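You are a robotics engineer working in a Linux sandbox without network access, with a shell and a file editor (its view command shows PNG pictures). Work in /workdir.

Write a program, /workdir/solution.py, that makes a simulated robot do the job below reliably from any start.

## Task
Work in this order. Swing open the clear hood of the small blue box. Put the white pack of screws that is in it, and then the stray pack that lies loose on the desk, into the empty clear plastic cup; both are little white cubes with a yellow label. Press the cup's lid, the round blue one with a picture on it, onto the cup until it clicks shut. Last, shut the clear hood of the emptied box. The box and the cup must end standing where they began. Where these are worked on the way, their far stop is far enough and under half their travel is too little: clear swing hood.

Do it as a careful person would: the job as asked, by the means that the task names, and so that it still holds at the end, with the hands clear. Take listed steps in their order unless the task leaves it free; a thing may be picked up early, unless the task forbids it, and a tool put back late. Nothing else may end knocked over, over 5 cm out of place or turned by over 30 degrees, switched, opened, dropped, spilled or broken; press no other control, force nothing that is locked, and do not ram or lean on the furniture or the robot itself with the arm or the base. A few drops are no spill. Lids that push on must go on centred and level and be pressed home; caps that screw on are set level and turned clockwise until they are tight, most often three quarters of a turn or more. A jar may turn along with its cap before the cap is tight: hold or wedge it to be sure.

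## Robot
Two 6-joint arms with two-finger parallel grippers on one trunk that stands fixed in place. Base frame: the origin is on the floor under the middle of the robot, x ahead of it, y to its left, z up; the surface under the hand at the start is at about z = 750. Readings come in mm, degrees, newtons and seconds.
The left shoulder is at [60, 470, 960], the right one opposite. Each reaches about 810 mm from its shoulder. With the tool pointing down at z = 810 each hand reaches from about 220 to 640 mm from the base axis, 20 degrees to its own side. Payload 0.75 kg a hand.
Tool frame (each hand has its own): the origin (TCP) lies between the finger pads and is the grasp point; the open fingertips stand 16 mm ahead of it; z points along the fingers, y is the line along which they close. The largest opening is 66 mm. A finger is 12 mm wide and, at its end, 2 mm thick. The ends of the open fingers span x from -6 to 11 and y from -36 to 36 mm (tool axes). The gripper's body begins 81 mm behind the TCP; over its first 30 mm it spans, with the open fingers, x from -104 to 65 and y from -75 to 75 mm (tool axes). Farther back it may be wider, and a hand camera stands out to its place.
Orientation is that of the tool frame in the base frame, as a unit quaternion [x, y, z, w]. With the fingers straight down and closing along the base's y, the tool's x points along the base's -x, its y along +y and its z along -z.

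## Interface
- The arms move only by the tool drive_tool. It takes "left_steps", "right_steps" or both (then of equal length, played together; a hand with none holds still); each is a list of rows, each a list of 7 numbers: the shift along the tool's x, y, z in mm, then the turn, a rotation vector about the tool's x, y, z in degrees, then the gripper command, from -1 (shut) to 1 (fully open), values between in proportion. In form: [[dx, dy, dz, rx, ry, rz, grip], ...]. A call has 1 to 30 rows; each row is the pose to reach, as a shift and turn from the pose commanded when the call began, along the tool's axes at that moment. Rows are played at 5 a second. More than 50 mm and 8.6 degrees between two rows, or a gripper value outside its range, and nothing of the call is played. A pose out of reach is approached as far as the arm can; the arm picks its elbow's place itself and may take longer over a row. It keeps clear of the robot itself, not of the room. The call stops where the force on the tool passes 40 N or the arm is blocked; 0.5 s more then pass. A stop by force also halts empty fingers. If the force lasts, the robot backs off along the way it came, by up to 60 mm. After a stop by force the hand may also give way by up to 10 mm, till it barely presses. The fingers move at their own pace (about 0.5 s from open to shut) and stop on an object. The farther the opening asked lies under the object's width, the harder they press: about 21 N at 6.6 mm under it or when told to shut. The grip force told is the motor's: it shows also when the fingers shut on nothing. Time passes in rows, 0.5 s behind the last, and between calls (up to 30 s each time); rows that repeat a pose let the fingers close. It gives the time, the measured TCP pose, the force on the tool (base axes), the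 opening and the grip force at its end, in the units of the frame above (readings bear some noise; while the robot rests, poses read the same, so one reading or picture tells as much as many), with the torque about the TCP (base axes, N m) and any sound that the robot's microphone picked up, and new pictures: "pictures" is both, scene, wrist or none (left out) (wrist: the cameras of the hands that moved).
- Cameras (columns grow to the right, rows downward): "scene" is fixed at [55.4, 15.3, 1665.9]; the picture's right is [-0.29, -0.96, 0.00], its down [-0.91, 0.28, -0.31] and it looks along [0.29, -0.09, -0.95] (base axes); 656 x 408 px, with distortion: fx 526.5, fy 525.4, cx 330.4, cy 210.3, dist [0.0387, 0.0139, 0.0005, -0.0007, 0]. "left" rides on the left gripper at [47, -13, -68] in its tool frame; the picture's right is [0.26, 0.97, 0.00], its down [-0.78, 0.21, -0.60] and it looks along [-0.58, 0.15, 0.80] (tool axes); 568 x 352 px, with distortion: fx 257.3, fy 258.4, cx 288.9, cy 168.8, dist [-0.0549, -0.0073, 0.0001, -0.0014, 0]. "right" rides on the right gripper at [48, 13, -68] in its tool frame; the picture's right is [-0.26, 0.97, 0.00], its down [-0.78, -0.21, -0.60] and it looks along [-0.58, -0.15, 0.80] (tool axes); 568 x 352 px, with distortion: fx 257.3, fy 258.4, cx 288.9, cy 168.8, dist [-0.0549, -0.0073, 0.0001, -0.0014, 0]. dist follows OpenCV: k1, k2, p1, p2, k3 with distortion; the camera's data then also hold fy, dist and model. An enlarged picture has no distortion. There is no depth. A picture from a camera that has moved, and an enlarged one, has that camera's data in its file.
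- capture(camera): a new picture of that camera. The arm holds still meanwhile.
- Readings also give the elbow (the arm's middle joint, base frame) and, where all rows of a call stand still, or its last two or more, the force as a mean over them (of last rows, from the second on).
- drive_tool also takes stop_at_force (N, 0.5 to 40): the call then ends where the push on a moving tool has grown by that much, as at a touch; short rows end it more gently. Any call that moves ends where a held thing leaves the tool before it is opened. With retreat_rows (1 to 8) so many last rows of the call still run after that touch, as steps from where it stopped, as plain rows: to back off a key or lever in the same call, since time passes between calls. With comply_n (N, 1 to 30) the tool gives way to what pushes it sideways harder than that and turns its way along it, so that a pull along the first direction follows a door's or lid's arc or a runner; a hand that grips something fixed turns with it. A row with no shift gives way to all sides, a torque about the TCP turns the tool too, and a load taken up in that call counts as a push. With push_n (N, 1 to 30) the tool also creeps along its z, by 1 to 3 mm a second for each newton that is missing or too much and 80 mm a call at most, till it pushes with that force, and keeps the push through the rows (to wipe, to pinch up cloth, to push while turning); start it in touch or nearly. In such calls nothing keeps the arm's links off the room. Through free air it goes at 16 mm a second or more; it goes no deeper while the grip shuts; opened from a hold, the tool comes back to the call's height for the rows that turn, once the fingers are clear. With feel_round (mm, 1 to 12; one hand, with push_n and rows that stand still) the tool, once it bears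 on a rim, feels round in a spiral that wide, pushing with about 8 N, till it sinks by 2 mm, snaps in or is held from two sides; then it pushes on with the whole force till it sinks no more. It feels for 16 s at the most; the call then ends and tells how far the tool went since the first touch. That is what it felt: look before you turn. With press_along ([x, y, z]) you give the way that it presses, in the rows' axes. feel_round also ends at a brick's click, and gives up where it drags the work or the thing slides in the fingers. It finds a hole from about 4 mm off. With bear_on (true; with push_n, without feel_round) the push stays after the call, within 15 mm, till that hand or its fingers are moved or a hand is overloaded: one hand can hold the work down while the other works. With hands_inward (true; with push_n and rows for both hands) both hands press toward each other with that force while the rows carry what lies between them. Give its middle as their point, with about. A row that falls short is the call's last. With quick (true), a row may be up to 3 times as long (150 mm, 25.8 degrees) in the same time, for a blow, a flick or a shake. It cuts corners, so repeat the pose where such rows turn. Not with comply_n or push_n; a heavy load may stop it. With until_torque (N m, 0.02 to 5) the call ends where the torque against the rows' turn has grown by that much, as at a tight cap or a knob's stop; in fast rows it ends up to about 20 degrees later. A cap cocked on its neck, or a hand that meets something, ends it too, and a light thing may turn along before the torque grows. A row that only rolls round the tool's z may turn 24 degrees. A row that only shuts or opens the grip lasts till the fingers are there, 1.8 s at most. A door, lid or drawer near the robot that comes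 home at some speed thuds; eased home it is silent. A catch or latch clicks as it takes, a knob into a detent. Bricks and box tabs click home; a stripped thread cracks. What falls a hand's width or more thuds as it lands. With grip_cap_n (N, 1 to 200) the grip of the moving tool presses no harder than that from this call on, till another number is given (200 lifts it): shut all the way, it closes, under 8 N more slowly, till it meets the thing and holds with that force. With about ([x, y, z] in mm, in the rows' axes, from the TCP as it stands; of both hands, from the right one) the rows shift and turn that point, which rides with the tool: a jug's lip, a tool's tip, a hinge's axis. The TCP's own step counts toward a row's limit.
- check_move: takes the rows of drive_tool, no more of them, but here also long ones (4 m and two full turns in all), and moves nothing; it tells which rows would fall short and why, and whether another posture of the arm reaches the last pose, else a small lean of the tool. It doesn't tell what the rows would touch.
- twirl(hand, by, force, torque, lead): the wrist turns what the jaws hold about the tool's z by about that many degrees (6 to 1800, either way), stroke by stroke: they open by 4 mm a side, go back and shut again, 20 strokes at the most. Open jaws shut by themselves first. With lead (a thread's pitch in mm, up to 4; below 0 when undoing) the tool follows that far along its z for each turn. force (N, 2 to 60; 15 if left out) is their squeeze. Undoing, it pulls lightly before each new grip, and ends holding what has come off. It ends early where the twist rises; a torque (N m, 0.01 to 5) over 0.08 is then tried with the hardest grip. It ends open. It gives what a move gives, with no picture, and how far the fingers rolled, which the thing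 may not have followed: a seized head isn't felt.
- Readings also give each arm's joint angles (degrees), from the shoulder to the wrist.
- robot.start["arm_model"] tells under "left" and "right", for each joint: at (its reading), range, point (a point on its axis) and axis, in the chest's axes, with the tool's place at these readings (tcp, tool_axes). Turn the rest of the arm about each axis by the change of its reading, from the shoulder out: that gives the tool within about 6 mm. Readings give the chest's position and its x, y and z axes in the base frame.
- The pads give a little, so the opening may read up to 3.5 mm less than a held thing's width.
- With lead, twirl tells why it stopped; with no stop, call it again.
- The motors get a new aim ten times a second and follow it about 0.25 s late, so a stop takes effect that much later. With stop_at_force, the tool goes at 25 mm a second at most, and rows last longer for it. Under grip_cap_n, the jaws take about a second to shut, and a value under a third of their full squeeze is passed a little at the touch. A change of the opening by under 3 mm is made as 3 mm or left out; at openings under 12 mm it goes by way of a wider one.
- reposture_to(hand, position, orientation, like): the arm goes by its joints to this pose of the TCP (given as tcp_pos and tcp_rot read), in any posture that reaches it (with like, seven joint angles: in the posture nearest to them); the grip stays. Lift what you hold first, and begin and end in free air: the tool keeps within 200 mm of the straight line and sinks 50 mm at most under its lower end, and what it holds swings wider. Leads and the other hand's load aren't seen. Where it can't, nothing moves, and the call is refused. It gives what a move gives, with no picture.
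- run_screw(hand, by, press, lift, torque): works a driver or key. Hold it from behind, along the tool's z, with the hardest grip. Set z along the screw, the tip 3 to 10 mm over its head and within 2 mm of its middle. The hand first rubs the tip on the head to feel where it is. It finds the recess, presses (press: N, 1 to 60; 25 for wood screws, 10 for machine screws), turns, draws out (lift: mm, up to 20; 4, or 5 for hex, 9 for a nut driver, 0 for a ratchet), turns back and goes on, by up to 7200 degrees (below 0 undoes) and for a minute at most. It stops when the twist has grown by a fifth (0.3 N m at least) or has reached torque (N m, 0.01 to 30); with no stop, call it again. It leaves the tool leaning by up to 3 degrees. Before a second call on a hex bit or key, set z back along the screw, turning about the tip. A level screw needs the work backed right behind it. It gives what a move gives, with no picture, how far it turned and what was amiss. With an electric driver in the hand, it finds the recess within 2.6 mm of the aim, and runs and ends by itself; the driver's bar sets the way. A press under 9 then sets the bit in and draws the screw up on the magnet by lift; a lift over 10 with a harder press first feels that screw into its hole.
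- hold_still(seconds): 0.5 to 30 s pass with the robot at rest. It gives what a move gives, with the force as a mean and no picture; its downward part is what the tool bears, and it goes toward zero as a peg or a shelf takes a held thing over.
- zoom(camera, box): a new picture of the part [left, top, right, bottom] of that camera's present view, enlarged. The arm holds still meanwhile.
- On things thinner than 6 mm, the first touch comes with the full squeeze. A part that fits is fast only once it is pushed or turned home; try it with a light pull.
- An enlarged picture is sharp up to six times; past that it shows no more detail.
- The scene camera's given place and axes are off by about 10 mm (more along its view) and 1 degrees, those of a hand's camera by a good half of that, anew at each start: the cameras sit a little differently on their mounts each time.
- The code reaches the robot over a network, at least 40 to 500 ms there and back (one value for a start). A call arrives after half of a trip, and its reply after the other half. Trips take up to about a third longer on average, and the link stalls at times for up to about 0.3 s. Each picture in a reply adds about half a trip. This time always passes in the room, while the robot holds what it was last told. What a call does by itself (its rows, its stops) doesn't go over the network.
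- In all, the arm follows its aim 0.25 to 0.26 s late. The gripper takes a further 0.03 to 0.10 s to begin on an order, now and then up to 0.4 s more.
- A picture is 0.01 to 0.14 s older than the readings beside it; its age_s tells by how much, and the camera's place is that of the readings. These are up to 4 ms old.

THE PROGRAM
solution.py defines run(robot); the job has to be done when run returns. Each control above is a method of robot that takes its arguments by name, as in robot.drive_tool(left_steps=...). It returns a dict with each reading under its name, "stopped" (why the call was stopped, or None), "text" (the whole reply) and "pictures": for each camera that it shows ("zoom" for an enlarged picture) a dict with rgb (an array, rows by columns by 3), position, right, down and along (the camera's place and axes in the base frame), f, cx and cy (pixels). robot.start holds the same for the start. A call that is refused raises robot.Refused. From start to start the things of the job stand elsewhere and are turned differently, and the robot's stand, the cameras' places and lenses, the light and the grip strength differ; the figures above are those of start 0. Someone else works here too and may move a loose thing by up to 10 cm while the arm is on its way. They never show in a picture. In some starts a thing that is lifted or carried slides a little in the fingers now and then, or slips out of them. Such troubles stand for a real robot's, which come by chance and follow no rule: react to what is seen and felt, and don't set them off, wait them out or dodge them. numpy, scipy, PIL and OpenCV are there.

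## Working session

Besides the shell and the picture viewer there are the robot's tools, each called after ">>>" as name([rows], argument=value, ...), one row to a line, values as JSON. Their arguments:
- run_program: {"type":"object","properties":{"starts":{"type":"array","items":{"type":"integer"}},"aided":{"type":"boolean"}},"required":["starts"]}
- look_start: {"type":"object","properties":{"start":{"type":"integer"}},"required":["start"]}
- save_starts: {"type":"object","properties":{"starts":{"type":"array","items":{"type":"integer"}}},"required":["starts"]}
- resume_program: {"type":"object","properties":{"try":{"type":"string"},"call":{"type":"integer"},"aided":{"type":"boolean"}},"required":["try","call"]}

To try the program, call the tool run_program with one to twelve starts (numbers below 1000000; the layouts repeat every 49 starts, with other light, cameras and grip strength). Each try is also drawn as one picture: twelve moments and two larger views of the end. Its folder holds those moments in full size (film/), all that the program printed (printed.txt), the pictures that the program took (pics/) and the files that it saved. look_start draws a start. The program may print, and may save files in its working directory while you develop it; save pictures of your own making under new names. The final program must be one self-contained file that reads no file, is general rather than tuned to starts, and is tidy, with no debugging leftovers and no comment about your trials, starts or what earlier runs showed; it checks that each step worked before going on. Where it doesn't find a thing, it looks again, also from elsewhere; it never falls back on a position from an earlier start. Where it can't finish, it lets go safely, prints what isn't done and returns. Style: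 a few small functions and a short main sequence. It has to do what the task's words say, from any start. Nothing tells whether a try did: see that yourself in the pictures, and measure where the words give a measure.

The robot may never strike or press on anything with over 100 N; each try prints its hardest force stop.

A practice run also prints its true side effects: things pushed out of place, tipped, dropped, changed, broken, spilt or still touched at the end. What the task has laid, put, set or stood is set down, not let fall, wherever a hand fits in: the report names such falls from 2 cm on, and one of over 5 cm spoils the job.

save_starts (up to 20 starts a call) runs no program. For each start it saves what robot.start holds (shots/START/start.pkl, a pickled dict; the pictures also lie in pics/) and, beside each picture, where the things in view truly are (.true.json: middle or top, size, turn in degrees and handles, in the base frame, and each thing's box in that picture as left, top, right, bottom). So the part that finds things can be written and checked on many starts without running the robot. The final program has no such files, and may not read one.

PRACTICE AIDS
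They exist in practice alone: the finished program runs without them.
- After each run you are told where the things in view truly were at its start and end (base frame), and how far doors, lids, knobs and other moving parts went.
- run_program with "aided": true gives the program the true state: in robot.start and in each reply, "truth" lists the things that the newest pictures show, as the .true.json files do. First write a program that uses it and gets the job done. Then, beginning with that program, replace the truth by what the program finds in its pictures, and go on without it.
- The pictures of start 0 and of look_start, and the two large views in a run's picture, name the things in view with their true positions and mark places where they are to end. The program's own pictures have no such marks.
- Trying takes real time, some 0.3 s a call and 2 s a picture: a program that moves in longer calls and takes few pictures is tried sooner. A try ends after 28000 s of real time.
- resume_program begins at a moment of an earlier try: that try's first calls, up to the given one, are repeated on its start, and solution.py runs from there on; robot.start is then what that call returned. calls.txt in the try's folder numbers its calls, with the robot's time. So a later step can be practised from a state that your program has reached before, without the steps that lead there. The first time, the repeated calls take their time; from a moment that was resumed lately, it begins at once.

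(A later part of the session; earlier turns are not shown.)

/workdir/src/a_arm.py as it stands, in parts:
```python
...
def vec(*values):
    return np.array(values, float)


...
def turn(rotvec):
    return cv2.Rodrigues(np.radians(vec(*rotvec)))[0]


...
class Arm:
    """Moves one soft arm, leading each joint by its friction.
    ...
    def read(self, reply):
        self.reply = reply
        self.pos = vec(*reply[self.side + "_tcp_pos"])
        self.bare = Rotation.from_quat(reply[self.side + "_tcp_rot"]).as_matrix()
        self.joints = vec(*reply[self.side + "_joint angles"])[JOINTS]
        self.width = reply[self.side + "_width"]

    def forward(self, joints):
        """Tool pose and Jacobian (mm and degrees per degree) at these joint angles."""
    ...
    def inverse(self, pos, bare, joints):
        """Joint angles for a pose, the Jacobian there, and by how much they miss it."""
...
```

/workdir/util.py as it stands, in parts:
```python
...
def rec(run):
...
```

```bash
cd /workdir; cat src/e_job.py; cat src/x4.py 2>/dev/null || cat x4.py; cat src/x_util.py src/dev.py
```

```text
# ---------------------------------------------------------------- the job

class Job:
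    """The two hands, and where the things were last seen."""

    def __init__(self, robot):
        self.robot, self.things, self.homes = robot, {}, {}
        self.left, self.right = Hand(robot, "left"), Hand(robot, "right")

    def others(self, *names):
        return [thing for name, thing in self.things.items() if name not in names]

    def see(self, hand, name, radius=20):
        self.things[name] = hand.sight(self.things[name], radius)
        return self.things[name]


def survey(job, wanted):
    """Find things in enlarged views of the scene camera."""
    job.left.park()
    job.right.park()
    overview = View(job.robot.capture(camera="scene")["pictures"]["scene"])

    def enlarged(point, radius):
        return View(job.robot.zoom(camera="scene", box=overview.window(point, radius))["pictures"]["zoom"])

    centres = [vec(x, y, DESK + 50) for x in (290, 490) for y in (-400, -200, 0, 200)]
    tiles = [enlarged(centre, 160) for centre in centres]
    for name, kind in wanted.items():
        sights = [recognise(tile, kind, centre, 145, job.others(name), 0.7) for tile, centre in zip(tiles, centres)]
        sight = max(sights, key=lambda sight: sight.match)
        log('survey', name, sight.pos, np.array(sorted(s.match for s in sights)) * 100, TRUTH(job.robot, sight)) #DBG
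        job.things[name] = sight._replace(pos=at_height(sight.pos, kind.level), rot=turn([0, 0, heading(sight.rot[:, 0])]))


def choose(hand, places, rots, things, opening):
    """The first attitude in which the hand reaches each place of its fingertips and keeps clear of the things."""
    points = hull(opening) - TIP
    for margin in (18, 8):
        for rot in rots:
            tcps = [place - rot @ TIP for place in places]
            if all(clearance(place + points @ rot.T, things) > margin for place in places) and all(
                    hand.reaches(pos, rot) for pos in tcps + [at_height(tcp, CRUISE) for tcp in tcps]):
                return rot
    return None


def attitudes(bearing, yaws, pitches):
    """Attitudes in the order of liking: upright first, and facing away from the shoulder."""
    pairs = [((yaw - bearing + 180) % 360 - 180, pitch) for yaw in yaws for pitch in pitches]
    return [attitude(bearing + yaw, pitch) for yaw, pitch in sorted(pairs, key=lambda p: abs(p[0]) + 10 * abs(p[1]))]


def must(value, complaint):
    if value is None or value is False:
        raise Trouble(complaint)
    return value


def home_in(job, hand, name, rot, gaps):
    """Come down on a thing along the fingers, looking at it from each of these distances."""
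    thing = job.things[name]
    hand.travel(thing.pos - gaps[0] * rot[:, 2], rot)
    thing = job.see(hand, name, 55)
    for gap in gaps[1:]:
        hand.move(thing.pos - gap * rot[:, 2], rot)
        thing = job.see(hand, name)
    return thing


# ---- the hood

def on_box(box, x, z):
    """A point in the box's middle plane, measured from the hood's axis."""
    return box.pos + box.rot @ [x, 0, HINGE + z]


def hood_top(box, x):
    arch = outline(np.insert(ARCH, 1, 0, 1), 120)[:, 0] @ turn([0, box.extra[0], 0]).T
    return arch[np.abs(arch[:, 0] - x) < 1.5, 2].max()


def view_box(job, fresh=False):
    hand, box = job.left, job.things["box"]
    hand.opening = OPEN
    for offset in ([-65, 0, 140], [-20, 0, 105])[not fresh:]:
        rots = attitudes(0, [0], (0, 10, 20, 30, 40))
        rot = must(choose(hand, [box.pos + 15 * UP], rots, [], OPEN), "the box is out of reach")
        hand.travel(on_box(box, 0, -15) - rot @ offset, rot)
        box = job.see(hand, "box", 45 if fresh else 35)
    return box


def finger_on_hood(job, x):
    """Bring the half-shut fingers just over the hood; gives the offset of the TCP from their lower edge."""
    hand, box = job.left, job.things["box"]
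    rots = attitudes(0, [heading(box.rot[:, 0])], (0, 10, 20, 30, 40))
    rot = must(choose(hand, [on_box(box, -30, 22), on_box(box, 30, 22)], rots, job.others("box"), 34), "the hood is out of reach")
    edge = -rot @ [8.2, 0, 16]
    hand.opening = 34
    hand.move(on_box(box, x, 58) + edge, rot)
    hand.move(on_box(box, x, hood_top(box, x) + 4) + edge, rot, 6, within=2)
    return edge, rot


def press_hood(job, x, slant):
    """Press on the hood beside its axis, harder and harder, till it gives."""
    hand, box = job.left, job.things["box"]
    edge, rot = finger_on_hood(job, x)
    touch = on_box(box, x, hood_top(box, x)) + edge
    for depth in range(4, 45, 4):
        hand.follow([(touch + box.rot @ [slant * depth, 0, -depth], rot)], False)
        log('press', x, depth, hand.pos - touch, vec(*hand.reply['left_contact_force']), STATE(job.robot)[:1]) #DBG
        if hand.pos[2] < touch[2] - 7 or "click" in hand.reply["text"]:
            break
    hand.move(at_height(hand.pos, touch[2] + 25), rot, 8)


def stroke_hood(job, path):
    """Bear lightly on the hood and take it along a path of (x, y, z) from its axis."""
    hand, box = job.left, job.things["box"]
    edge, rot = finger_on_hood(job, path[0][0])
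    points = outline([(x, y, HINGE + z - 9) for x, y, z in path], 12)
    points = np.r_[points[:1, 0], points[:1, 0], points[:, 1]]
    hand.follow([(box.pos + box.rot @ point + edge, rot) for point in points], False)
    log('stroke', path, hand.pos - edge - on_box(box, 0, 0), vec(*hand.reply['left_contact_force']), STATE(job.robot)[:1]) #DBG
    hand.move(hand.pos + 25 * UP, rot, 6)


def off_home(job):
    box = job.things["box"]
    return (job.homes["box"] - box.pos) @ box.rot


def open_hood(job):
    box = view_box(job, True)
    job.homes.setdefault("box", box.pos)
    for _ in range(6):
        angle = box.extra[0]
        if angle > HOOD_TRAVEL - 6:
            return
        if angle < 10:
            press_hood(job, 18, 0.3)
        else:
            roll, (back, side, _) = 0.66 * (HOOD_TRAVEL - angle), off_home(job)
            start = -min(roll / 2, 14)
            stroke_hood(job, [(start, 0, hood_top(box, start)), (start + roll + max(back, 5), side, 34)])
        box = view_box(job)
    raise Trouble("the hood does not open")


def shut_hood(job):
    box = view_box(job, True)
    for _ in range(7):
        angle, (back, side, _) = box.extra[0], off_home(job)
        if angle > 25:
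            turns = np.radians(np.linspace(0.45, -0.55, 6) * angle)
            stroke_hood(job, [(38.5 * np.sin(a), 0, 38.5 * np.cos(a)) for a in turns])
        elif not job.homes.get("latched"):
            press_hood(job, -24, -0.3)
            job.homes["latched"] = True
        elif np.hypot(back, side) > 4:
            stroke_hood(job, [(-14, 0, 38), (back - 14, side, 38)])
        else:
            return
        box = view_box(job)
    raise Trouble("the hood does not shut")


# ---- the packs

def free_spots(job, name, room):
    """Places on the desk before the box with this much room round them, the nearest first."""
    box, thing = job.things["box"], job.things[name]
    spots = [at_height(on_box(box, x, 0), DESK) + [0, y, 0] for x in range(-170, -50, 20) for y in range(-400, 1, 20)]
    spots = [spot for spot in spots if clearance(spot, job.others(name)) > room]
    return sorted(spots, key=lambda spot: apart(spot, thing.pos))


def unbox(job):
    hand, box = job.left, job.things["box"]
    job.things["pack"] = box._replace(kind=BOXED, pos=at_height(box.pos, BOXED.level))
    pack = job.see(hand, "pack", 30)
    del job.things["pack"]
    inside = (pack.pos - box.pos) @ box.rot
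    log('pack in box', inside, heading(box.rot.T @ pack.rot[:, 0])) #DBG
    rot = attitude(heading(box.rot[:, 0]), 57)
    tips = on_box(box, inside[0] - 5, -23) + box.rot[:, 1] * inside[1]
    grasp = tips - rot @ [0, 0, 16]
    hand.move(at_height(hand.pos, CRUISE))
    hand.opening = 38
    hand.travel(grasp - 60 * rot[:, 2], rot)
    hand.move(grasp - 35 * rot[:, 2], rot, within=1.5)
    LOOK(job, hand, tips) #DBG
    hand.move(grasp, rot, 6)
    LOOK(job, hand, tips) #DBG
    must(22 < hand.grip(0, 12) < 31, "the pack is not in the fingers")
    hand.move(grasp - 55 * rot[:, 2] + 2 * UP, rot, 6)
    LOOK(job, hand, hand.pos + 16 * rot[:, 2]) #DBG
    job.things["pack"] = pack
    for spot in free_spots(job, "pack", 55):
        tips = at_height(spot, grasp[2] - 4 - 6)
        rots = [attitude(yaw, 57) for yaw in (0, 15, -15, 30)]
        if job.right.reaches(at_height(spot, CRUISE), attitude(job.right.bearing(spot))):
            rot = choose(hand, [tips], rots, job.others("pack"), 40)
            if rot is not None:
                break
    else:
        raise Trouble("there is no room for the pack")
    place = at_height(spot - rot[:, 2] * 20, grasp[2] - 4)
    hand.travel(place + 25 * UP, rot)
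    hand.move(place, rot, 6)
    hand.grip(44)
    job.things["pack"] = pack._replace(kind=PACK, pos=at_height(spot, PACK.level), rot=turn([0, 0, heading(rot[:, 2])]))
    hand.move(place + 40 * UP, rot, 10)
    hand.opening = OPEN
    hand.park()


def take_pack(job, hand, name):
    pack = job.things[name]
    yaws = heading(pack.rot[:, 0]) + np.arange(4) * 90
    rots = attitudes(hand.bearing(pack.pos), yaws, (0, 15, 30))
    rot = must(choose(hand, [pack.pos - 8 * UP], rots, job.others(name), 44), "no way to the pack")
    hand.opening = OPEN
    pack = home_in(job, hand, name, rot, (160, 90, 45))
    rot = turn([0, 0, (heading(pack.rot[:, 0]) - heading(rot[:, 1]) + 45) % 90 - 45]) @ rot
    grasp = at_height(pack.pos, PACK.top - 8) - rot @ TIP
    hand.opening = 44
    hand.move(grasp - 18 * rot[:, 2], rot, within=1.5)
    hand.move(grasp, rot, 6)
    must(22 < hand.grip(0, 12) < 31, "the pack is not in the fingers")
    hand.move(grasp + 30 * UP, rot, 8)
    LOOK(job, hand, hand.pos + 16 * rot[:, 2]) #DBG
    del job.things[name]


def drop_in_cup(job, name):
    hand = job.right
    take_pack(job, hand, name)
    cup = job.things["cup"]
    rots = attitudes(hand.bearing(cup.pos), range(0, 360, 30), [0])
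    rot = must(choose(hand, [cup.pos - 15 * UP], rots, job.others("cup"), 34), "no way to the cup")
    cup = home_in(job, hand, "cup", rot, (105, 60))
    hand.move(cup.pos + 22 * UP - rot @ TIP, rot, within=1.5)
    hand.move(cup.pos - 15 * UP - rot @ TIP, rot, 6)
    LOOK(job, hand, cup.pos) #DBG
    hand.grip(31)
    hand.move(cup.pos + 40 * UP - rot @ TIP, rot, 8)
    hand.opening = OPEN
    hand.move(cup.pos + 70 * UP, rot)
    LOOK(job, hand, cup.pos) #DBG


# ---- the lid and the cup

def pinch(job, hand, name, rot, depth, force):
    """Take a round thing by its rim; the fingers come down beside it and slide in level."""
    hand.opening = OPEN
    thing = home_in(job, hand, name, rot, (110, 55))
    aside = unit(at_height(rot[:, 0], 0))
    hand.move(thing.pos + 24 * aside + 8 * UP - rot @ TIP, rot)
    hand.move(thing.pos + 24 * aside - depth * UP - rot @ TIP, rot, 6, within=1.5)
    thing = job.see(hand, name, 10)
    hand.move(thing.pos - depth * UP - rot @ TIP, rot, 5)
    LOOK(job, hand, thing.pos) #DBG
    width = hand.grip(0, force)
    must(2 * thing.kind.radius - 9 < width < 2 * thing.kind.radius + 1, f"the {name} is not in the fingers")
    return thing


def fit_lid(job):
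    hand, lid, cup = job.right, job.things["lid"], job.things["cup"]
    rots = attitudes(hand.bearing(cup.pos), range(0, 360, 30), [0])
    over_cup = must(choose(hand, [cup.pos - 8 * UP], rots, job.others("cup", "lid"), OPEN), "no way to the cup")
    cup = home_in(job, hand, "cup", over_cup, (90, 35))
    rots = attitudes(hand.bearing(lid.pos), [hand.bearing(lid.pos)], (0, 10, 20))
    rot = must(choose(hand, [lid.pos - 9 * UP], rots, job.others("lid"), OPEN), "no way to the lid")
    lid = pinch(job, hand, "lid", rot, 9, 15)
    hand.move(hand.pos + 30 * UP, rot, 6)
    view = hand.look(lid.pos + 30 * UP, 45)
    held = snap(view, lid_model, lid.pos + 30 * UP, np.eye(3), [3, 3, 3, 5, 5, .01], 12)
    offset, axes = (held.pos - hand.pos) @ hand.rot, hand.rot.T @ held.rot
    log('held', offset, turn_of(held.rot), held.match) #DBG
    up = over_cup @ axes[:, 2]
    rot = turn(np.degrees(np.cross(up, UP))) @ over_cup
    seat = cup.pos + 3 * UP - rot @ offset
    hand.travel(seat + 40 * UP, rot)
    LOOK(job, hand, cup.pos) #DBG
    hand.move(seat + 12 * UP, rot, 6, within=1)
    for depth in range(-6, 45, 4):
        hand.follow([(seat - depth * UP, rot)], False)
        log('lid', depth, hand.pos - seat, vec(*hand.reply['right_contact_force']), hand.width, STATE(job.robot)) #DBG
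        if "click" in hand.reply["text"]:
            break
    hand.move(hand.pos + UP, rot)
    hand.grip(OPEN)
    hand.move(seat + 50 * UP, rot, 8)
    LOOK(job, hand, cup.pos) #DBG
    hand.park()


def run(robot):
    job = Job(robot)
    survey(job, {"box": BOX, "lid": LID, "stray": PACK, "cup": CUP})
    open_hood(job)
    unbox(job)
    drop_in_cup(job, "pack")
    drop_in_cup(job, "stray")
    fit_lid(job)
    shut_hood(job)
    job.left.park()


def side_on(box, lean):
    return box.rot @ turn([0, -lean, 0]) @ attitude(-90)

def view_box(job, fresh=False):
    hand, box = job.left, job.things["box"]
    hand.opening = OPEN
    for offset in ([-45, 0, 150], [-20, 0, 105])[not fresh:]:
        rot = side_on(box, 25)
        hand.travel(on_box(box, 0, -15) - rot @ offset, rot)
        box = job.see(hand, "box", 45 if fresh else 35)
    return box

def twist_hood(job, leans, depth):
    hand, box = job.left, job.things["box"]
    arch = outline(np.insert(ARCH, 1, 0, 1), 240)[:, 0] @ turn([0, box.extra[0] + leans[0], 0]).T
    level = max(v for v in np.arange(0, 35, 0.5) if np.ptp(arch[arch[:, 2] > v, 0]) > OPEN)
    chord = arch[arch[:, 2] > level, 0]
    seat = vec((chord.min() + chord.max()) / 2, 0, level)
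    def pose(lean, gap, push):
        rot = side_on(box, lean)
        return on_box(box, 0, -push) + box.rot @ turn([0, -lean, 0]) @ (seat + gap * UP) - rot @ TIP, rot
    def info(t, p):
        log('twist', t, hand.pos - p[0], round(turn_of(hand.rot @ p[1].T)[1], 1), vec(*hand.reply['left_contact_force']), hand.width, STATE(job.robot)[:1])
    hand.move(*pose(leans[0], 32, 0))
    hand.move(*pose(leans[0], 6, 0), 6); info('near', pose(leans[0], 0, 0))
    hand.follow([pose(leans[0], 0, d) for d in np.linspace(0, depth, 6)], False); info('press', pose(leans[0], 0, 0))
    for lean in np.linspace(*leans, 6)[1:]:
        hand.follow([pose(lean, 0, depth)], False); info(round(lean), pose(lean, 0, 0))
    hand.follow([pose(leans[1], 0, d) for d in np.linspace(depth, 0, 4)] + [pose(leans[1], g, 0) for g in (5, 10, 20, 32)], False); info('off', pose(leans[1], 0, 0))

def roll_hood(job, angles):
    hand, box = job.left, job.things["box"]
    rot = side_on(box, 25)
    arch = outline(np.insert(ARCH, 1, 0, 1), 240)[:, 0] @ turn([0, box.extra[0], 0]).T
    radius = np.interp(angles[0], np.degrees(np.arctan2(arch[:, 0], arch[:, 2])), np.linalg.norm(arch, axis=1))
    def pose(a, r): return on_box(box, r * np.sin(np.radians(a)), r * np.cos(np.radians(a))) - rot @ TIP, rot
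    hand.opening = 0
    hand.move(*pose(angles[0], radius + 22))
    hand.move(*pose(angles[0], radius + 4), 6)
    for k in (0, 1, 2):
        A = np.linspace(*angles, 13)[4 * k:4 * k + 5]
        hand.follow([pose(a, radius - 5) for a in A], False)
        log('roll', round(A[-1]), hand.pos - pose(A[-1], radius)[0], vec(*hand.reply['left_contact_force']), STATE(job.robot)[:1])
    hand.move(*pose(angles[1], radius + 20), 6)
    hand.move(at_height(hand.pos, DESK + 125))

def run(robot):
    job = Job(robot)
    survey(job, {"box": BOX})
    def look(fresh=False):
        b = view_box(job, fresh)
        a = _truth(robot)['clear swing hood'][0]['now']
        log('ANGLE', b.extra, a)
        job.things['box'] = b._replace(extra=vec(a)); return job.things['box']
    box = look(True); job.homes['box'] = box.pos
    for depth in (16, 26):
        twist_hood(job, (42, 20), depth); box = look()
        if box.extra[0] > 5: break
    for k in range(3):
        if box.extra[0] > 68: break
        roll_hood(job, (6, 6 + min(45, 80 - box.extra[0]))); box = look()
    for k in range(3):
        if box.extra[0] < 15: break
        roll_hood(job, (-8, -8 - min(42, box.extra[0]))); box = look()
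    for depth in (16, 26):
        twist_hood(job, (20, 32 + box.extra[0]), depth); box = look()
        if box.extra[0] < 1: break


def _truth(robot):
    T = {}
    for n, k, r in _REC:
        for t in r.get('truth') or []:
            nm = t['name']
            T.setdefault(nm, {})
        for nm in {t['name'] for t in r.get('truth') or []}:
            T[nm] = [t for t in r['truth'] if t['name'] == nm]
    return T
def TRUTH(robot, s):
    nm = {'pack': 'sealed pack of screws', 'cup': 'clear water cup', 'lid': 'blue cup lid', 'shut cup': 'blue cup lid', 'box': 'clear swing hood'}[s.kind.name]
    L = _truth(robot).get(nm)
    if not L: return ''
    t = min(L, key=lambda t: apart(t.get('pivot', t['centre']), s.pos))
    return 'TRUE err %s %s' % (np.round((s.pos - t.get('pivot', t['centre']))[:2], 1), t.get('now', ''))
def STATE(robot):
    if 'truth' not in robot.start: return ''
    r = _REC[-1][2]
    return [(t['name'].split()[-1], *((t['now'], t['pivot']) if 'now' in t else (t['centre'], t['tilt']))) for t in r.get('truth') or [] if any(w in t['name'] for w in ('hood', 'pack', 'cup')) and 'box' not in t['name']]
def LOOK(job, hand, p):
    hand.look(p, 60)
    log('LOOK', STATE(job.robot))


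# ---- practice wrapper
import pickle as _pickle, io as _io, traceback as _tb, builtins as _bi
_run = run
_REC = []
_LOG = _io.StringIO()
def log(*a):
    with np.printoptions(precision=1, suppress=True, linewidth=200):
        _bi.print('[%d]' % (len(_REC) - 1), *[round(float(x), 2) if isinstance(x, (float, np.floating)) else x for x in a], file=_LOG)
def _pack(r):
    r = dict(r)
    r['pictures'] = {c: {**p, 'rgb': cv2.imencode('.png', np.ascontiguousarray(p['rgb']), [cv2.IMWRITE_PNG_COMPRESSION, 1])[1]} for c, p in (r.get('pictures') or {}).items()}
    return r
class _Proxy:
    def __init__(s, robot):
        s._r = robot; s.start = robot.start; s.Refused = robot.Refused
        _REC.append(('start', {}, robot.start))
    def __getattr__(s, n):
        f = getattr(s._r, n)
        def g(**kw):
            r = f(**kw); _REC.append((n, kw, {**r, 'pictures': {c: dict(p) for c, p in (r.get('pictures') or {}).items()}}))
            if r.get('stopped'): log('STOPPED', r['stopped'])
            for l in r['text'].split('\n'):
                if 'sound' in l or 'heard' in l: log('SOUND', l)
            return r
        return g
def run(robot):
    try:
        _run(_Proxy(robot))
    except Exception:
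        print(_tb.format_exc()[-700:])
    finally:
        _pickle.dump([(n, k, _pack(r)) for n, k, r in _REC], open('rec.pkl', 'wb'))
        open('log.txt', 'w').write(_LOG.getvalue())
```

```bash
cd /workdir; cat dv.py util.py tab.py mont.py lg.sh; ls runs; ./lg.sh 014 "twist|roll|ANGLE|SOUND" 170 | head -80
```

```text
import sys,os,copy,time
from util import *
from mont import mont
def log(*a): pass
for f in ('a_arm','b_see','c_things'):
    if os.path.exists(f'/workdir/src/{f}.py'): exec(open(f'/workdir/src/{f}.py').read())
def tr(r,name): return [t for t in r['truth'] if t['name']==name]
def draw(pic,v,feats,scale=1.5,gain=1.4):
    im=np.clip((np.exp(v.light[...,::-1])-12)*gain,0,255).astype(np.uint8)
    im=cv2.resize(im,None,fx=scale,fy=scale,interpolation=cv2.INTER_CUBIC)
    for f in feats:
        P=f[1] if isinstance(f,tuple) else f
        for p in v.pixel(P.reshape(-1,2,3)).mean(1):
            if np.isfinite(p).all() and abs(p).max()<5000: cv2.circle(im,(int(round((p[0]+.5)*scale-.5)),int(round((p[1]+.5)*scale-.5))),1,(0,0,255),-1)
    return im
def show(v,model,s,scale=1.5,gain=1.2): 
    return draw(0,v,[e.pieces@s.rot.T+s.pos for e in model((v.place-s.pos)@s.rot,*s.extra)],scale,gain)
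def toolview(r,c):
    v=View(r['pictures'][c]);t,R=pose(r,c); v.place=R.T@(v.place-t); v.axes=v.axes@R; return v
def calib(R,c):
    P=[r for n,k,r in R if c in r['pictures'] and r[c+'_width']>65]
    pic=dict(P[0]['pictures'][c]); pic['rgb']=np.mean([r['pictures'][c]['rgb'] for r in P],0).astype(np.float32)
    t,o=pose(P[0],c); v=View(pic).moved(-o.T@t,o.T)
    S=[snap(v,finger_model,vec(x,y,z),np.eye(3),[6,6,6,.4,.4,.4],12) for x in (-8,0,8) for y in (-8,0,8) for z in (-7,7)]
    return max(S,key=lambda s:s.match)
def cview(r,c,m,key='zoom'):
    t,o=pose(r,c)
    return View(r['pictures'][key]).moved(-o.T@t,o.T).moved(-m.rot.T@m.pos,m.rot.T).moved(t,o)
import json,cv2,numpy as np
from scipy.spatial.transform import Rotation as Rot
def load(f):
    f=f.replace('.png','')
    p=json.load(open(f+'.json'))
    for k in ('position','right','down','along','dist'):
        if k in p: p[k]=np.array(p[k],float)
    p['rgb']=cv2.imread(f+'.png')[:,:,::-1].copy()
    return p
def moved(p,x):
    q=dict(p); R=Rot.from_rotvec(x[3:6],degrees=True).as_matrix()
    q['position']=p['position']+x[:3]
    for k in ('right','down','along'): q[k]=R@p[k]
    return q
import pickle,glob
def rec(run):
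    d=glob.glob(f'/workdir/runs/{run}*')[0]
    R=pickle.load(open(d+'/rec.pkl','rb'))
    last={}
    for n,k,r in R:
        for a in r:
            if a.startswith(('left_','right_')): last[a]=r[a]
        r.update(last)
        for p in r['pictures'].values(): p['rgb']=cv2.imdecode(p['rgb'],1)
    return R
def pose(r,s):
    return np.array(r[s+'_tcp_pos']),Rot.from_quat(r[s+'_tcp_rot']).as_matrix()
np.set_printoptions(precision=2,suppress=True,linewidth=200)
import json,glob,os,pickle
import numpy as np
def truth(s):
    T={}
    for c in ('scene','left','right'):
        for t in json.load(open(f'shots/{s}/pics/000_{c}.true.json'))['things']:
            n=t['name']
            if n=='sealed pack of screws': n='boxpack' if t['centre'][2]>763 else 'stray'
            T[n]=t
    return T
if __name__=='__main__':
  for s in sorted(int(x) for x in os.listdir('shots')):
    T=truth(s)
    st=pickle.load(open(f'shots/{s}/start.pkl','rb'))
    g=lambda n:[int(v) for v in T[n]['centre'][:2]] if n in T else None
    b=np.array(g('blue swing-hood box') or [0,0])
    print(s,'box',g('blue swing-hood box'),T.get('blue swing-hood box',{}).get('yaw'),'cup',g('clear water cup'),'rel',np.array(g('clear water cup') or [0,0])-b,'stray',g('stray'),'lid',g('blue cup lid'),'cam',st['pictures']['scene']['position'].round(),st['pictures']['scene']['f'],st['pictures']['scene']['rgb'].shape[:2],st['pictures']['left']['f'],st['pictures']['left']['rgb'].shape[:2])
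import sys,cv2,numpy as np,os
def mont(files,out,cols=3,w=620):
    ims=[]
    for f in files:
        im=cv2.imread(f) if isinstance(f,str) else f
        im=cv2.resize(im,(w,int(im.shape[0]*w/im.shape[1])),interpolation=cv2.INTER_AREA if w<im.shape[1] else cv2.INTER_CUBIC)
        if isinstance(f,str): cv2.putText(im,os.path.basename(f),(4,14),0,0.5,(0,255,255),1)
        ims.append(im)
    h=max(i.shape[0] for i in ims)
    ims=[np.pad(i,((0,h-i.shape[0]),(0,0),(0,0))) for i in ims]
    while len(ims)%cols: ims.append(np.zeros_like(ims[0]))
    cv2.imwrite(out,np.vstack([np.hstack(ims[i:i+cols]) for i in range(0,len(ims),cols)]))
if __name__=='__main__':
    mont(sys.argv[4:],sys.argv[1],int(sys.argv[2]),int(sys.argv[3]))
#!/bin/bash
# lg.sh run pattern width
for d in /workdir/runs/$1*; do echo "== $(basename $d)"; grep -E "$2" $d/log.txt | sed 's/np.float64//g; s/\(\.[0-9][0-9]\)[0-9]*/\1/g; s/  */ /g; s/\[ /[/g; s/\.0\([],]\)/\1/g' | cut -c1-${3:-160}; done
004_start23
005_start16
005_start23
006_start2
007_start2
008_start23
008_start32
009_start23
009_start32
010_start34
010_start40
011_start0
011_start13
011_start21
011_start24
011_start3
011_start30
011_start37
011_start7
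012_start13
012_start23
013_start13
013_start23
014_start21
014_start23
== 014_start21
[21] ANGLE [2.] -0.0
[23] twist near [-4.9 -0.2 4.1] -0.0 [-11.4 15.9 5. ] 66.1 [('hood', -0, [522, 25, 788])]
[24] twist press [4.7 -4.8 1. ] -1.3 [-8.2 9.7 13.8] 66.1 [('hood', -0, [530, 21, 788])]
[25] twist 38 [6.2 -4.6 0.8] -1.9 [-9.4 13.4 11.6] 66.1 [('hood', 3.6, [531, 20, 788])]
[26] twist 33 [6.4 -3.8 0.6] -1.9 [-10.4 16.4 10.7] 66.1 [('hood', 7.8, [532, 20, 788])]
[27] twist 29 [7. -3. 0.4] -2.0 [-10.4 14.7 10.9] 66.1 [('hood', 12.2, [531, 20, 788])]
[28] twist 24 [7.1 -2.5 0.2] -2.0 [-12.8 17.8 8.2] 66.1 [('hood', 16.7, [531, 20, 788])]
[29] twist 20 [7.8 -1.6 -0.4] -1.7 [-16. 20.6 8.8] 66.1 [('hood', 21.4, [531, 20, 788])]
[30] twist off [-10.1 -0.5 23.6] 0.2 [20.7 -25. -5. ] 66.1 [('hood', 26.4, [522, 22, 788])]
[32] ANGLE [25.9] 26.4
[35] roll 21 [-1.2 1.8 -4.9] [-9.2 10.5 3. ] [('hood', 41.5, [520, 24, 788])]
== 014_start23
[21] ANGLE [2.7] -0.0
[23] twist near [-2.9 -0.7 4.1] 0.3 [-8. 10.9 5.3] 66.0 [('hood', -0, [472, 75, 788])]
[24] twist press [3.9 -3.5 -1.2] -1.2 [-8. 10.1 16.5] 66.0 [('hood', -0, [476, 72, 788])]
[25] twist 38 [5.8 -6.6 -0.9] -2.0 [-6.9 6.4 15.8] 66.0 [('hood', 0.3, [479, 71, 788])]
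[26] twist 33 [3.6 -7.4 0.5] -2.0 [-7.9 10.2 13.6] 66.0 [('hood', 0.2, [479, 70, 788])]
[27] twist 29 [4.8 -5.9 -0.8] -1.7 [-7.8 9.6 11. ] 66.0 [('hood', 0.1, [476, 71, 788])]
[28] twist 24 [4.6 -5.6 -1.2] -1.8 [-6.4 9.1 9.9] 66.0 [('hood', 0.1, [476, 71, 788])]
[29] twist 20 [4.7 -5.4 -1.3] -1.8 [-7. 7.3 10.4] 66.0 [('hood', 0.1, [476, 71, 788])]
[30] twist off [-11.8 0.9 24.2] 0.3 [10.1 -12.2 -7.3] 66.0 [('hood', -0, [469, 77, 788])]
[32] ANGLE [-0.7] -0.0
[34] twist near [-4.1 0.5 5.6] 0.2 [-8.2 9.6 5.7] 66.0 [('hood', -0, [469, 77, 788])]
[35] twist press [6.6 -6.6 -1.8] -2.1 [-9.8 10.5 22.1] 66.0 [('hood', -0, [476, 70, 788])]
[36] twist 38 [8.3 -7.8 -1.8] -2.3 [-7.5 8. 20.4] 66.0 [('hood', 3.5, [478, 69, 788])]
[37] twist 33 [7.8 -8.2 -1.4] -2.6 [-5.2 8.2 15.8] 66.0 [('hood', 7.4, [478, 69, 788])]
[38] twist 29 [7.9 -8.6 -0.9] -2.6 [-5.5 7. 14.7] 66.0 [('hood', 11.8, [478, 69, 788])]
[39] twist 24 [7.5 -9. -0.5] -2.6 [-5.7 6.8 14.4] 66.0 [('hood', 16.3, [478, 69, 788])]
[40] twist 20 [7.3 -9.1 0.1] -2.6 [-7.2 6.7 15.1] 66.0 [('hood', 20.7, [478, 70, 788])]
[41] twist off [-11.4 1.2 27.2] 0.2 [12.4 -15.4 -5.6] 66.0 [('hood', 21.9, [467, 80, 788])]
[43] ANGLE [20.5] 21.9
[46] roll 21 [-0.5 1.1 -4.1] [-13. 15.3 2.2] [('hood', 36.7, [467, 80, 788])]
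[47] roll 36 [-2.4 0.6 -4. ] [-12.3 15.2 2. ] [('hood', 50.3, [466, 79, 788])]
[48] roll 51 [-3.7 -0.8 -3.6] [-8.3 8. 4.3] [('hood', 60.7, [465, 79, 788])]
[54] ANGLE [57.3] 60.7
[57] roll 12 [-0.3 -0.3 -2.8] [-12.9 14.2 2.3] [('hood', 67.8, [465, 80, 788])]
[58] roll 19 [-1.3 -0.6 -2.8] [-12.9 14.8 3. ] [('hood', 72, [465, 80, 788])]
[59] roll 25 [-2.2 -1.2 -1.8] [-13.6 13.9 3.1] [('hood', 72, [465, 79, 788])]
[65] ANGLE [68.4] 72.0
[68] roll -22 [4.7 -1.6 1.8] [14.3 -15.2 -2.3] [('hood', 64.6, [465, 79, 788])]
[69] roll -36 [6.2 -1.9 5.2] [13. -13.9 -0.6] [('hood', 55, [465, 79, 788])]
[70] roll -50 [5.9 -2.8 6.2] [9.5 -12.5 -1.3] [('hood', 34.9, [471, 78, 788])]
[74] ANGLE [27.7] 31.5
[77] roll -18 [4.3 -0.9 0. ] [14. -14.7 -0.5] [('hood', 27.1, [471, 78, 788])]
[78] roll -29 [3.5 -3.5 1.8] [13. -15.9 -0.1] [('hood', 16.3, [471, 76, 788])]
[79] roll -40 [3.8 -3.5 3.7] [10.5 -15.2 0.6] [('hood', 6.3, [472, 76, 788])]
[83] ANGLE [2.8] 5.6
[85] twist near [-1.7 0.1 5.9] 0.1 [-12.3 12.8 3.8] 65.5 [('hood', 5.6, [472, 76, 788])]
[86] twist press [2.8 -2.7 -1.6] -1.1 [-3.4 2.2 15.5] 66.0 [('hood', 5.6, [478, 74, 788])]
[87] twist 24 [3.5 -3.9 -0.9] -1.1 [10.6 -11.4 4. ] 66.0 [('hood', 3.9, [479, 72, 788])]
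[88] SOUND heard: click
[88] twist 27 [4.3 -4.4 -1.4] -1.4 [8. -8.9 10.8] 66.0 [('hood', -0, [480, 72, 788])]
[89] twist 31 [3.8 -4.7 -1.3] -1.0 [5.1 -8.5 17.1] 66.0 [('hood', -0, [479, 71, 789])]
[90] twist 34 [4.3 -6.3 0. ] -1.4 [4.5 -6.1 18.5] 66.0 [('hood', -0, [480, 69, 790])]
[91] twist 38 [4. -7.4 1.5] -1.6 [2. -6.4 18.9] 66.0 [('hood', -0, [480, 68, 792])]
[92] twist off [-20.5 0.3 26.1] -0.3 [10.7 -13.8 -7.6] 65.5 [('hood', -0, [480, 73, 788])]
[94] ANGLE [-0.5] -0.0
```

```bash
cd /workdir; ls runs/014* runs/014*/* | head -40; cat shots/0/pics/*scene*.true.json 2>/dev/null | head -c 4000; ls shots/0 shots/0/pics
```

```text
runs/014_start21/calls.txt
runs/014_start21/film.png
runs/014_start21/log.txt
runs/014_start21/printed.txt
runs/014_start21/rec.pkl
runs/014_start21/solution.py
runs/014_start23/calls.txt
runs/014_start23/film.png
runs/014_start23/log.txt
runs/014_start23/printed.txt
runs/014_start23/rec.pkl
runs/014_start23/solution.py

runs/014_start21:
calls.txt
film
film.png
log.txt
pics
printed.txt
rec.pkl
solution.py

runs/014_start21/film:
00_0s.png
01_6s.png
02_11s.png
03_12s.png
04_23s.png
05_29s.png
06_35s.png
07_40s.png
08_46s.png
09_52s.png
10_58s.png
11_59s.png

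runs/014_start21/pics:
000_left.json
000_left.png
{"time_s": 0.0, "things": [{"name": "clear swing hood", "centre": [418.0, 75.0, 803.0], "handles": [[387.0, 75.0, 768.0]], "moves": "turns", "axis": [0.0, 1.0, 0.0], "pivot": [422.0, 75.0, 788.0], "now": -0.0, "shut_open": [0.0, 72.0], "box": [209, 144, 265, 199]}, {"name": "sealed pack of screws", "centre": [417.0, 75.0, 765.0], "size": [26.0, 26.0, 22.0], "yaw": -90.0, "tilt": 0, "foot_top_z": [754.0, 776.0], "box": [231, 168, 249, 187]}, {"name": "clear water cup", "centre": [337.0, 113.0, 795.0], "size": [55.0, 54.0, 90.0], "yaw": -92.0, "tilt": 0, "foot_top_z": [750.0, 840.0], "box": [206, 196, 242, 236]}, {"name": "sealed pack of screws", "centre": [289.0, -217.0, 761.0], "size": [26.0, 26.0, 22.0], "yaw": -124.0, "tilt": 0, "foot_top_z": [750.0, 772.0], "box": [404, 188, 422, 208]}, {"name": "blue bottle cap", "centre": [488.0, 279.0, 1061.0], "size": [34.0, 34.0, 14.0], "yaw": -50.0, "tilt": 0, "foot_top_z": [1054.0, 1068.0]}, {"name": "large water bottle", "centre": [488.0, 279.0, 907.0], "size": [86.0, 83.0, 315.0], "yaw": -50.0, "tilt": 0, "foot_top_z": [750.0, 1065.0], "box": [73, 139, 147, 195]}, {"name": "blue cup lid", "centre": [380.0, -250.0, 863.0], "size": [63.0, 62.0, 7.0], "yaw": -90.0, "tilt": 0, "foot_top_z": [859.0, 866.0], "box": [404, 112, 441, 144]}, {"name": "white talc bottle", "centre": [380.0, -250.0, 803.0], "size": [36.0, 36.0, 106.0], "yaw": -90.0, "tilt": 0, "foot_top_z": [750.0, 856.0], "box": [403, 136, 427, 160]}, {"name": "blue swing-hood box", "centre": [429.0, 75.0, 772.0], "size": [73.0, 78.0, 44.0], "yaw": -90.0, "tilt": 0, "foot_top_z": [750.0, 794.0], "box": [214, 150, 263, 198]}, {"name": "loudspeaker module", "centre": [484.0, -168.0, 755.0], "size": [25.0, 16.0, 3.0], "yaw":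 -87.0, "tilt": 0, "foot_top_z": [753.0, 756.0]}, {"name": "white phone battery", "centre": [533.0, -146.0, 755.0], "size": [62.0, 75.0, 4.0], "yaw": -87.0, "tilt": 0, "foot_top_z": [753.0, 757.0], "box": [317, 89, 333, 113]}, {"name": "red precision screwdriver", "centre": [559.0, -46.0, 754.0], "size": [11.0, 11.0, 102.0], "yaw": -131.0, "tilt": 88, "foot_top_z": [745.0, 762.0], "box": [271, 76, 293, 121]}, {"name": "opened grey phone", "centre": [547.0, -145.0, 753.0], "size": [72.0, 151.0, 6.0], "yaw": -87.0, "tilt": 0, "foot_top_z": [750.0, 756.0], "box": [305, 60, 363, 128]}, {"name": "steel wristwatch", "centre": [682.0, 62.0, 899.0], "size": [39.0, 75.0, 18.0], "yaw": -62.0, "tilt": 0, "foot_top_z": [890.0, 908.0], "box": [179, -1, 216, 30]}, {"name": "used tissue wad", "centre": [546.0, -201.0, 753.0], "corners": [[563.0, -212.0, 751.0], [562.0, -186.0, 752.0], [528.0, -186.0, 751.0], [527.0, -216.0, 751.0]], "top_z": 759.0}, {"name": "black main board", "centre": [596.0, -142.0, 755.0], "size": [65.0, 44.0, 4.0], "yaw": -87.0, "tilt": 0, "foot_top_z": [753.0, 758.0], "box": [306, 62, 314, 79]}]}shots/0:
pics
start.pkl

shots/0/pics:
000_left.json
000_left.png
000_left.true.json
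000_right.json
000_right.png
000_right.true.json
000_scene.json
000_scene.png
000_scene.true.json
```

View /workdir/runs/014_start23/film.png

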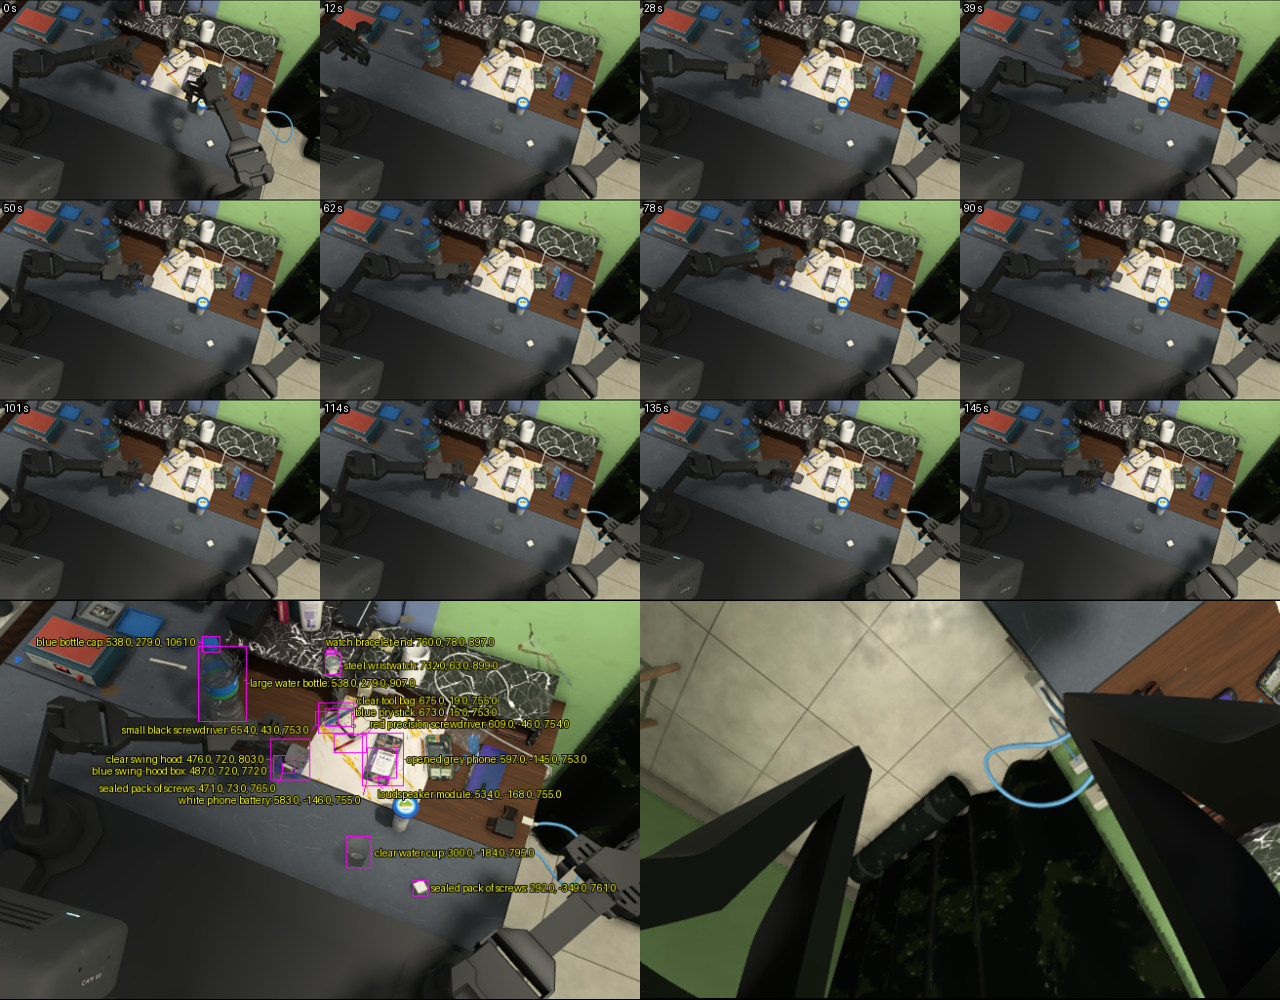

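```bash
cd /workdir; python tab.py | cut -d' ' -f1-16 | sed 's/cam.*//'
```

```text
0 box [429, 75] -90.0 cup [337, 113] rel [-92  38] stray [289, -217] lid
1 box [479, 25] -90.0 cup [378, -58] rel [-101  -83] stray [237, -280] lid
2 box [479, 75] -90.0 cup [437, -6] rel [-42 -81] stray [379, -285] lid [430,
3 box [579, 175] -90.0 cup [306, 51] rel [-273 -124] stray [405, -132] lid [530,
4 box [479, 75] -90.0 cup [394, -167] rel [ -85 -242] stray [286, -129] lid
6 box [479, 125] -90.0 cup [396, -81] rel [ -83 -206] stray [346, -263] lid
7 box [479, 25] -90.0 cup [379, -175] rel [-100 -200] stray [304, -185] lid [430,
8 box [529, 125] -90.0 cup [430, -89] rel [ -99 -214] stray [324, -119] lid
9 box [529, 75] -90.0 cup [408, -180] rel [-121 -255] stray [308, -332] lid [480,
10 box [479, 25] -90.0 cup [307, -84] rel [-172 -109] stray [284, -200] lid [430,
11 box [479, 75] -90.0 cup [303, 45] rel [-176  -30] stray [318, -281] lid
12 box [479, 25] -90.0 cup [290, -185] rel [-189 -210] stray [288, -375] lid [430,
13 box [529, 75] -90.0 cup [424, -112] rel [-105 -187] stray [320, -227] lid [480,
14 box [529, 25] -90.0 cup [446, -169] rel [ -83 -194] stray [307, -135] lid
15 box [479, 75] -90.0 cup [349, 0] rel [-130  -75] stray [314, -88] lid
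16 box [479, 75] -90.0 cup [403, -97] rel [ -76 -172] stray [323, -70] lid
17 box [579, 175] -90.0 cup [383, 14] rel [-196 -161] stray [305, -22] lid [530,
18 box [479, 25] -90.0 cup [324, -152] rel [-155 -177] stray [263, -431] lid [430,
19 box [479, 75] -90.0 cup [396, -175] rel [ -83 -250] stray [308, -216] lid
20 box [529, 75] -90.0 cup [465, -34] rel [ -64 -109] stray [346, -316] lid
21 box [529, 25] -90.0 cup [494, -132] rel [ -35 -157] stray [373, -368] lid
22 box [529, 75] -90.0 cup [410, 30] rel [-119  -45] stray [281, -188] lid
23 box [479, 75] -90.0 cup [300, -184] rel [-179 -259] stray [292, -349] lid [430,
24 box [529, 75] -90.0 cup [566, -44] rel [  37 -119] stray [282, -263]
25 box [479, 25] -90.0 cup [248, -156] rel [-231 -181] stray [282, -344] lid [430,
26 box [529, 125] -90.0 cup [405, 125] rel [-124    0] stray [253,
27 box [479, 75] -90.0 cup [366, 63] rel [-113  -12] stray [352, -82] lid
28 box [479, 75] -90.0 cup [413, -73] rel [ -66 -148] stray [259, -77] lid
29 box [529, 125] -90.0 cup [437, -28] rel [ -92 -153] stray [438, -252] lid
30 box None None cup [457, -217] rel [ 457 -217] stray [355, -293] lid [480,
31 box [479, 125] -90.0 cup [349, 125] rel [-130    0] stray [282,
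32 box [479, 125] -90.0 cup [316, -211] rel [-163 -336] stray [445, -295] lid [430,
33 box [529, 125] -90.0 cup [407, 31] rel [-122  -94] stray [317, -154] lid
34 box [429, 125] -90.0 cup [377, -60] rel [ -52 -185] stray [241, -306] lid
35 box [479, 25] -90.0 cup [440, -211] rel [ -39 -236] stray [329, -297] lid
36 box [529, 75] -90.0 cup [404, -4] rel [-125  -79] stray [393, -276] lid
37 box [529, 75] -90.0 cup [551, -303] rel [  22 -378] stray [423, -248]
38 box [529, 125] -90.0 cup [398, 132] rel [-131    7] stray [434,
39 box [479, 125] -90.0 cup [308, 59] rel [-171  -66] stray [217, -288] lid
40 box [429, 75] -90.0 cup [289, -51] rel [-140 -126] stray [244, -349] lid [380,
41 box [529, 125] -90.0 cup [341, 98] rel [-188  -27] stray [396, -215] lid
42 box [529, 75] -90.0 cup [259, -151] rel [-270 -226] stray [352, -296] lid [480,
43 box [479, 75] -90.0 cup [368, -133] rel [-111 -208] stray [379, -390] lid [430,
44 box [529, 75] -90.0 cup [438, 30] rel [-91 -45] stray [321, -161] lid [480,
45 box [429, 75] -90.0 cup [266, -64] rel [-163 -139] stray [380, -111] lid [380,
46 box [429, 125] -90.0 cup [293, 18] rel [-136 -107] stray [369, -142] lid [380,
47 box [529, 125] -90.0 cup [338, -15] rel [-191 -140] stray [254, -82] lid [480,
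48 box [429, 125] -90.0 cup [224, 47] rel [-205  -78] stray [302, -123] lid
```

```bash
cd /workdir; cat > t7.py <<'E'
from dv import *
for run in ('014_start23','014_start21','013_start13','011_start0'):
  R=rec(run)
  class Rb: start=R[0][2]
  for side in ('left','right'):
    a=Arm(Rb,side); aim=(a.pos,a.bare); L=[];T=[]
    for n,k,r in R[1:]:
        if n!='drive_tool' or side+'_steps' not in k: continue
        row=np.array(k[side+'_steps'][-1]); aim=(aim[0]+aim[1]@row[:3],aim[1]@turn(row[3:6]))
        a.read(r)
        if r['stopped'] or 'out of reach' in r['text']: break
        a.aim=aim
        J=a.forward(a.joints)[2]
        qc=a.inverse(aim[0],aim[1],a.joints)[0]; q0=a.inverse(a.pos,a.bare,a.joints)[0]
        tau=np.degrees(J[:3].T@vec(*r[side+'_contact_force']))/1000+J[3:].T@vec(*r[side+'_moment'])
        L.append(qc-q0);T.append(tau)
    L=np.array(L);T=np.array(T)
    if len(L)<8: continue
    print(run,side,len(L))
    for j in range(6):
        p=np.polyfit(L[:,j],-T[:,j],1); print('  j',j,'K Nm/deg %.3f off %.2f'%tuple(p),'res %.3f'%np.std(np.polyval(p,L[:,j])+T[:,j]),'lag range',L[:,j].min().round(2),L[:,j].max().round(2))
E
python t7.py
```

```text
014_start23 left 74
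  j 0 K Nm/deg -1.370 off -0.04 res 0.684 lag range -0.48 0.75
  j 1 K Nm/deg 2.021 off 0.92 res 2.701 lag range -1.92 2.9
  j 2 K Nm/deg 5.908 off 0.04 res 2.527 lag range -1.17 1.28
  j 3 K Nm/deg 0.536 off 0.19 res 0.345 lag range -1.13 1.74
  j 4 K Nm/deg -0.713 off -0.13 res 2.467 lag range -1.03 1.06
  j 5 K Nm/deg 0.015 off 0.02 res 0.088 lag range -0.8 1.12
014_start21 left 21
  j 0 K Nm/deg -1.411 off 0.67 res 1.067 lag range -0.25 1.21
  j 1 K Nm/deg 0.697 off 1.01 res 2.407 lag range -3.82 2.72
  j 2 K Nm/deg 0.822 off -0.17 res 2.973 lag range -5.37 4.85
  j 3 K Nm/deg 0.529 off 0.19 res 0.289 lag range -0.96 1.03
  j 4 K Nm/deg -1.413 off -0.81 res 2.759 lag range -2.81 2.34
  j 5 K Nm/deg -0.025 off 0.02 res 0.052 lag range -0.44 1.41
013_start13 left 26
  j 0 K Nm/deg 0.505 off -0.02 res 0.768 lag range -0.54 0.45
  j 1 K Nm/deg 1.858 off 0.36 res 2.133 lag range -2.37 1.79
  j 2 K Nm/deg 5.553 off -0.69 res 2.719 lag range -0.85 0.81
  j 3 K Nm/deg 0.087 off 0.00 res 0.373 lag range -0.97 0.28
  j 4 K Nm/deg 1.761 off -0.33 res 2.448 lag range -0.8 0.41
  j 5 K Nm/deg -0.064 off 0.02 res 0.049 lag range -0.3 0.89
011_start0 left 12
  j 0 K Nm/deg 0.330 off -0.06 res 0.479 lag range -0.16 0.74
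  j 1 K Nm/deg 0.208 off 0.02 res 1.680 lag range -1.71 0.86
  j 2 K Nm/deg 7.736 off 0.69 res 2.166 lag range -1.0 0.75
  j 3 K Nm/deg 0.279 off 0.09 res 0.207 lag range -0.82 0.38
  j 4 K Nm/deg 3.957 off 0.99 res 2.831 lag range -0.37 0.45
  j 5 K Nm/deg -0.039 off 0.00 res 0.028 lag range -0.15 1.01
011_start0 right 10
  j 0 K Nm/deg 0.132 off 0.03 res 0.288 lag range -0.23 1.08
  j 1 K Nm/deg 0.553 off 0.09 res 1.516 lag range -1.34 1.04
  j 2 K Nm/deg 6.476 off 1.74 res 1.878 lag range -1.27 0.39
  j 3 K Nm/deg 0.082 off 0.11 res 0.149 lag range -1.34 0.16
  j 4 K Nm/deg 2.490 off -0.13 res 2.441 lag range -0.18 0.7
  j 5 K Nm/deg 0.008 off -0.00 res 0.033 lag range -0.2 1.4
```

```bash
cd /workdir; cat > t7.py <<'E'
from dv import *
import matplotlib; matplotlib.use('Agg'); import matplotlib.pyplot as plt
fig,ax=plt.subplots(2,6,figsize=(16,6))
for run in ('014_start23','013_start13'):
  R=rec(run)
  class Rb: start=R[0][2]
  for side in ('left',):
    a=Arm(Rb,side); aim=(a.pos,a.bare); L=[];T=[];T2=[]
    for i,(n,k,r) in enumerate(R):
        if n!='drive_tool' or side+'_steps' not in k: continue
        row=np.array(k[side+'_steps'][-1]); aim=(aim[0]+aim[1]@row[:3],aim[1]@turn(row[3:6]))
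        a.read(r)
        if r['stopped'] or 'out of reach' in r['text']: break
        J=a.forward(a.joints)[2]
        qc=a.inverse(aim[0],aim[1],a.joints)[0]; q0=a.inverse(a.pos,a.bare,a.joints)[0]
        F=vec(*r[side+'_contact_force']);M=vec(*r[side+'_moment'])
        tau=np.degrees(J[:3].T@F)/1000+J[3:].T@M
        L.append(qc-q0);T.append(tau)
        if run=='014_start23' and 20<i<50: print(i,(qc-q0).round(2),F,M,(aim[0]-a.pos).round(1))
    L=np.array(L);T=np.array(T)
E
python t7.py
```

```text
Traceback (most recent call last):
  File "/workdir/t7.py", line 2, in <module>
    import matplotlib; matplotlib.use('Agg'); import matplotlib.pyplot as plt
    ^^^^^^^^^^^^^^^^^
ModuleNotFoundError: No module named 'matplotlib'
```

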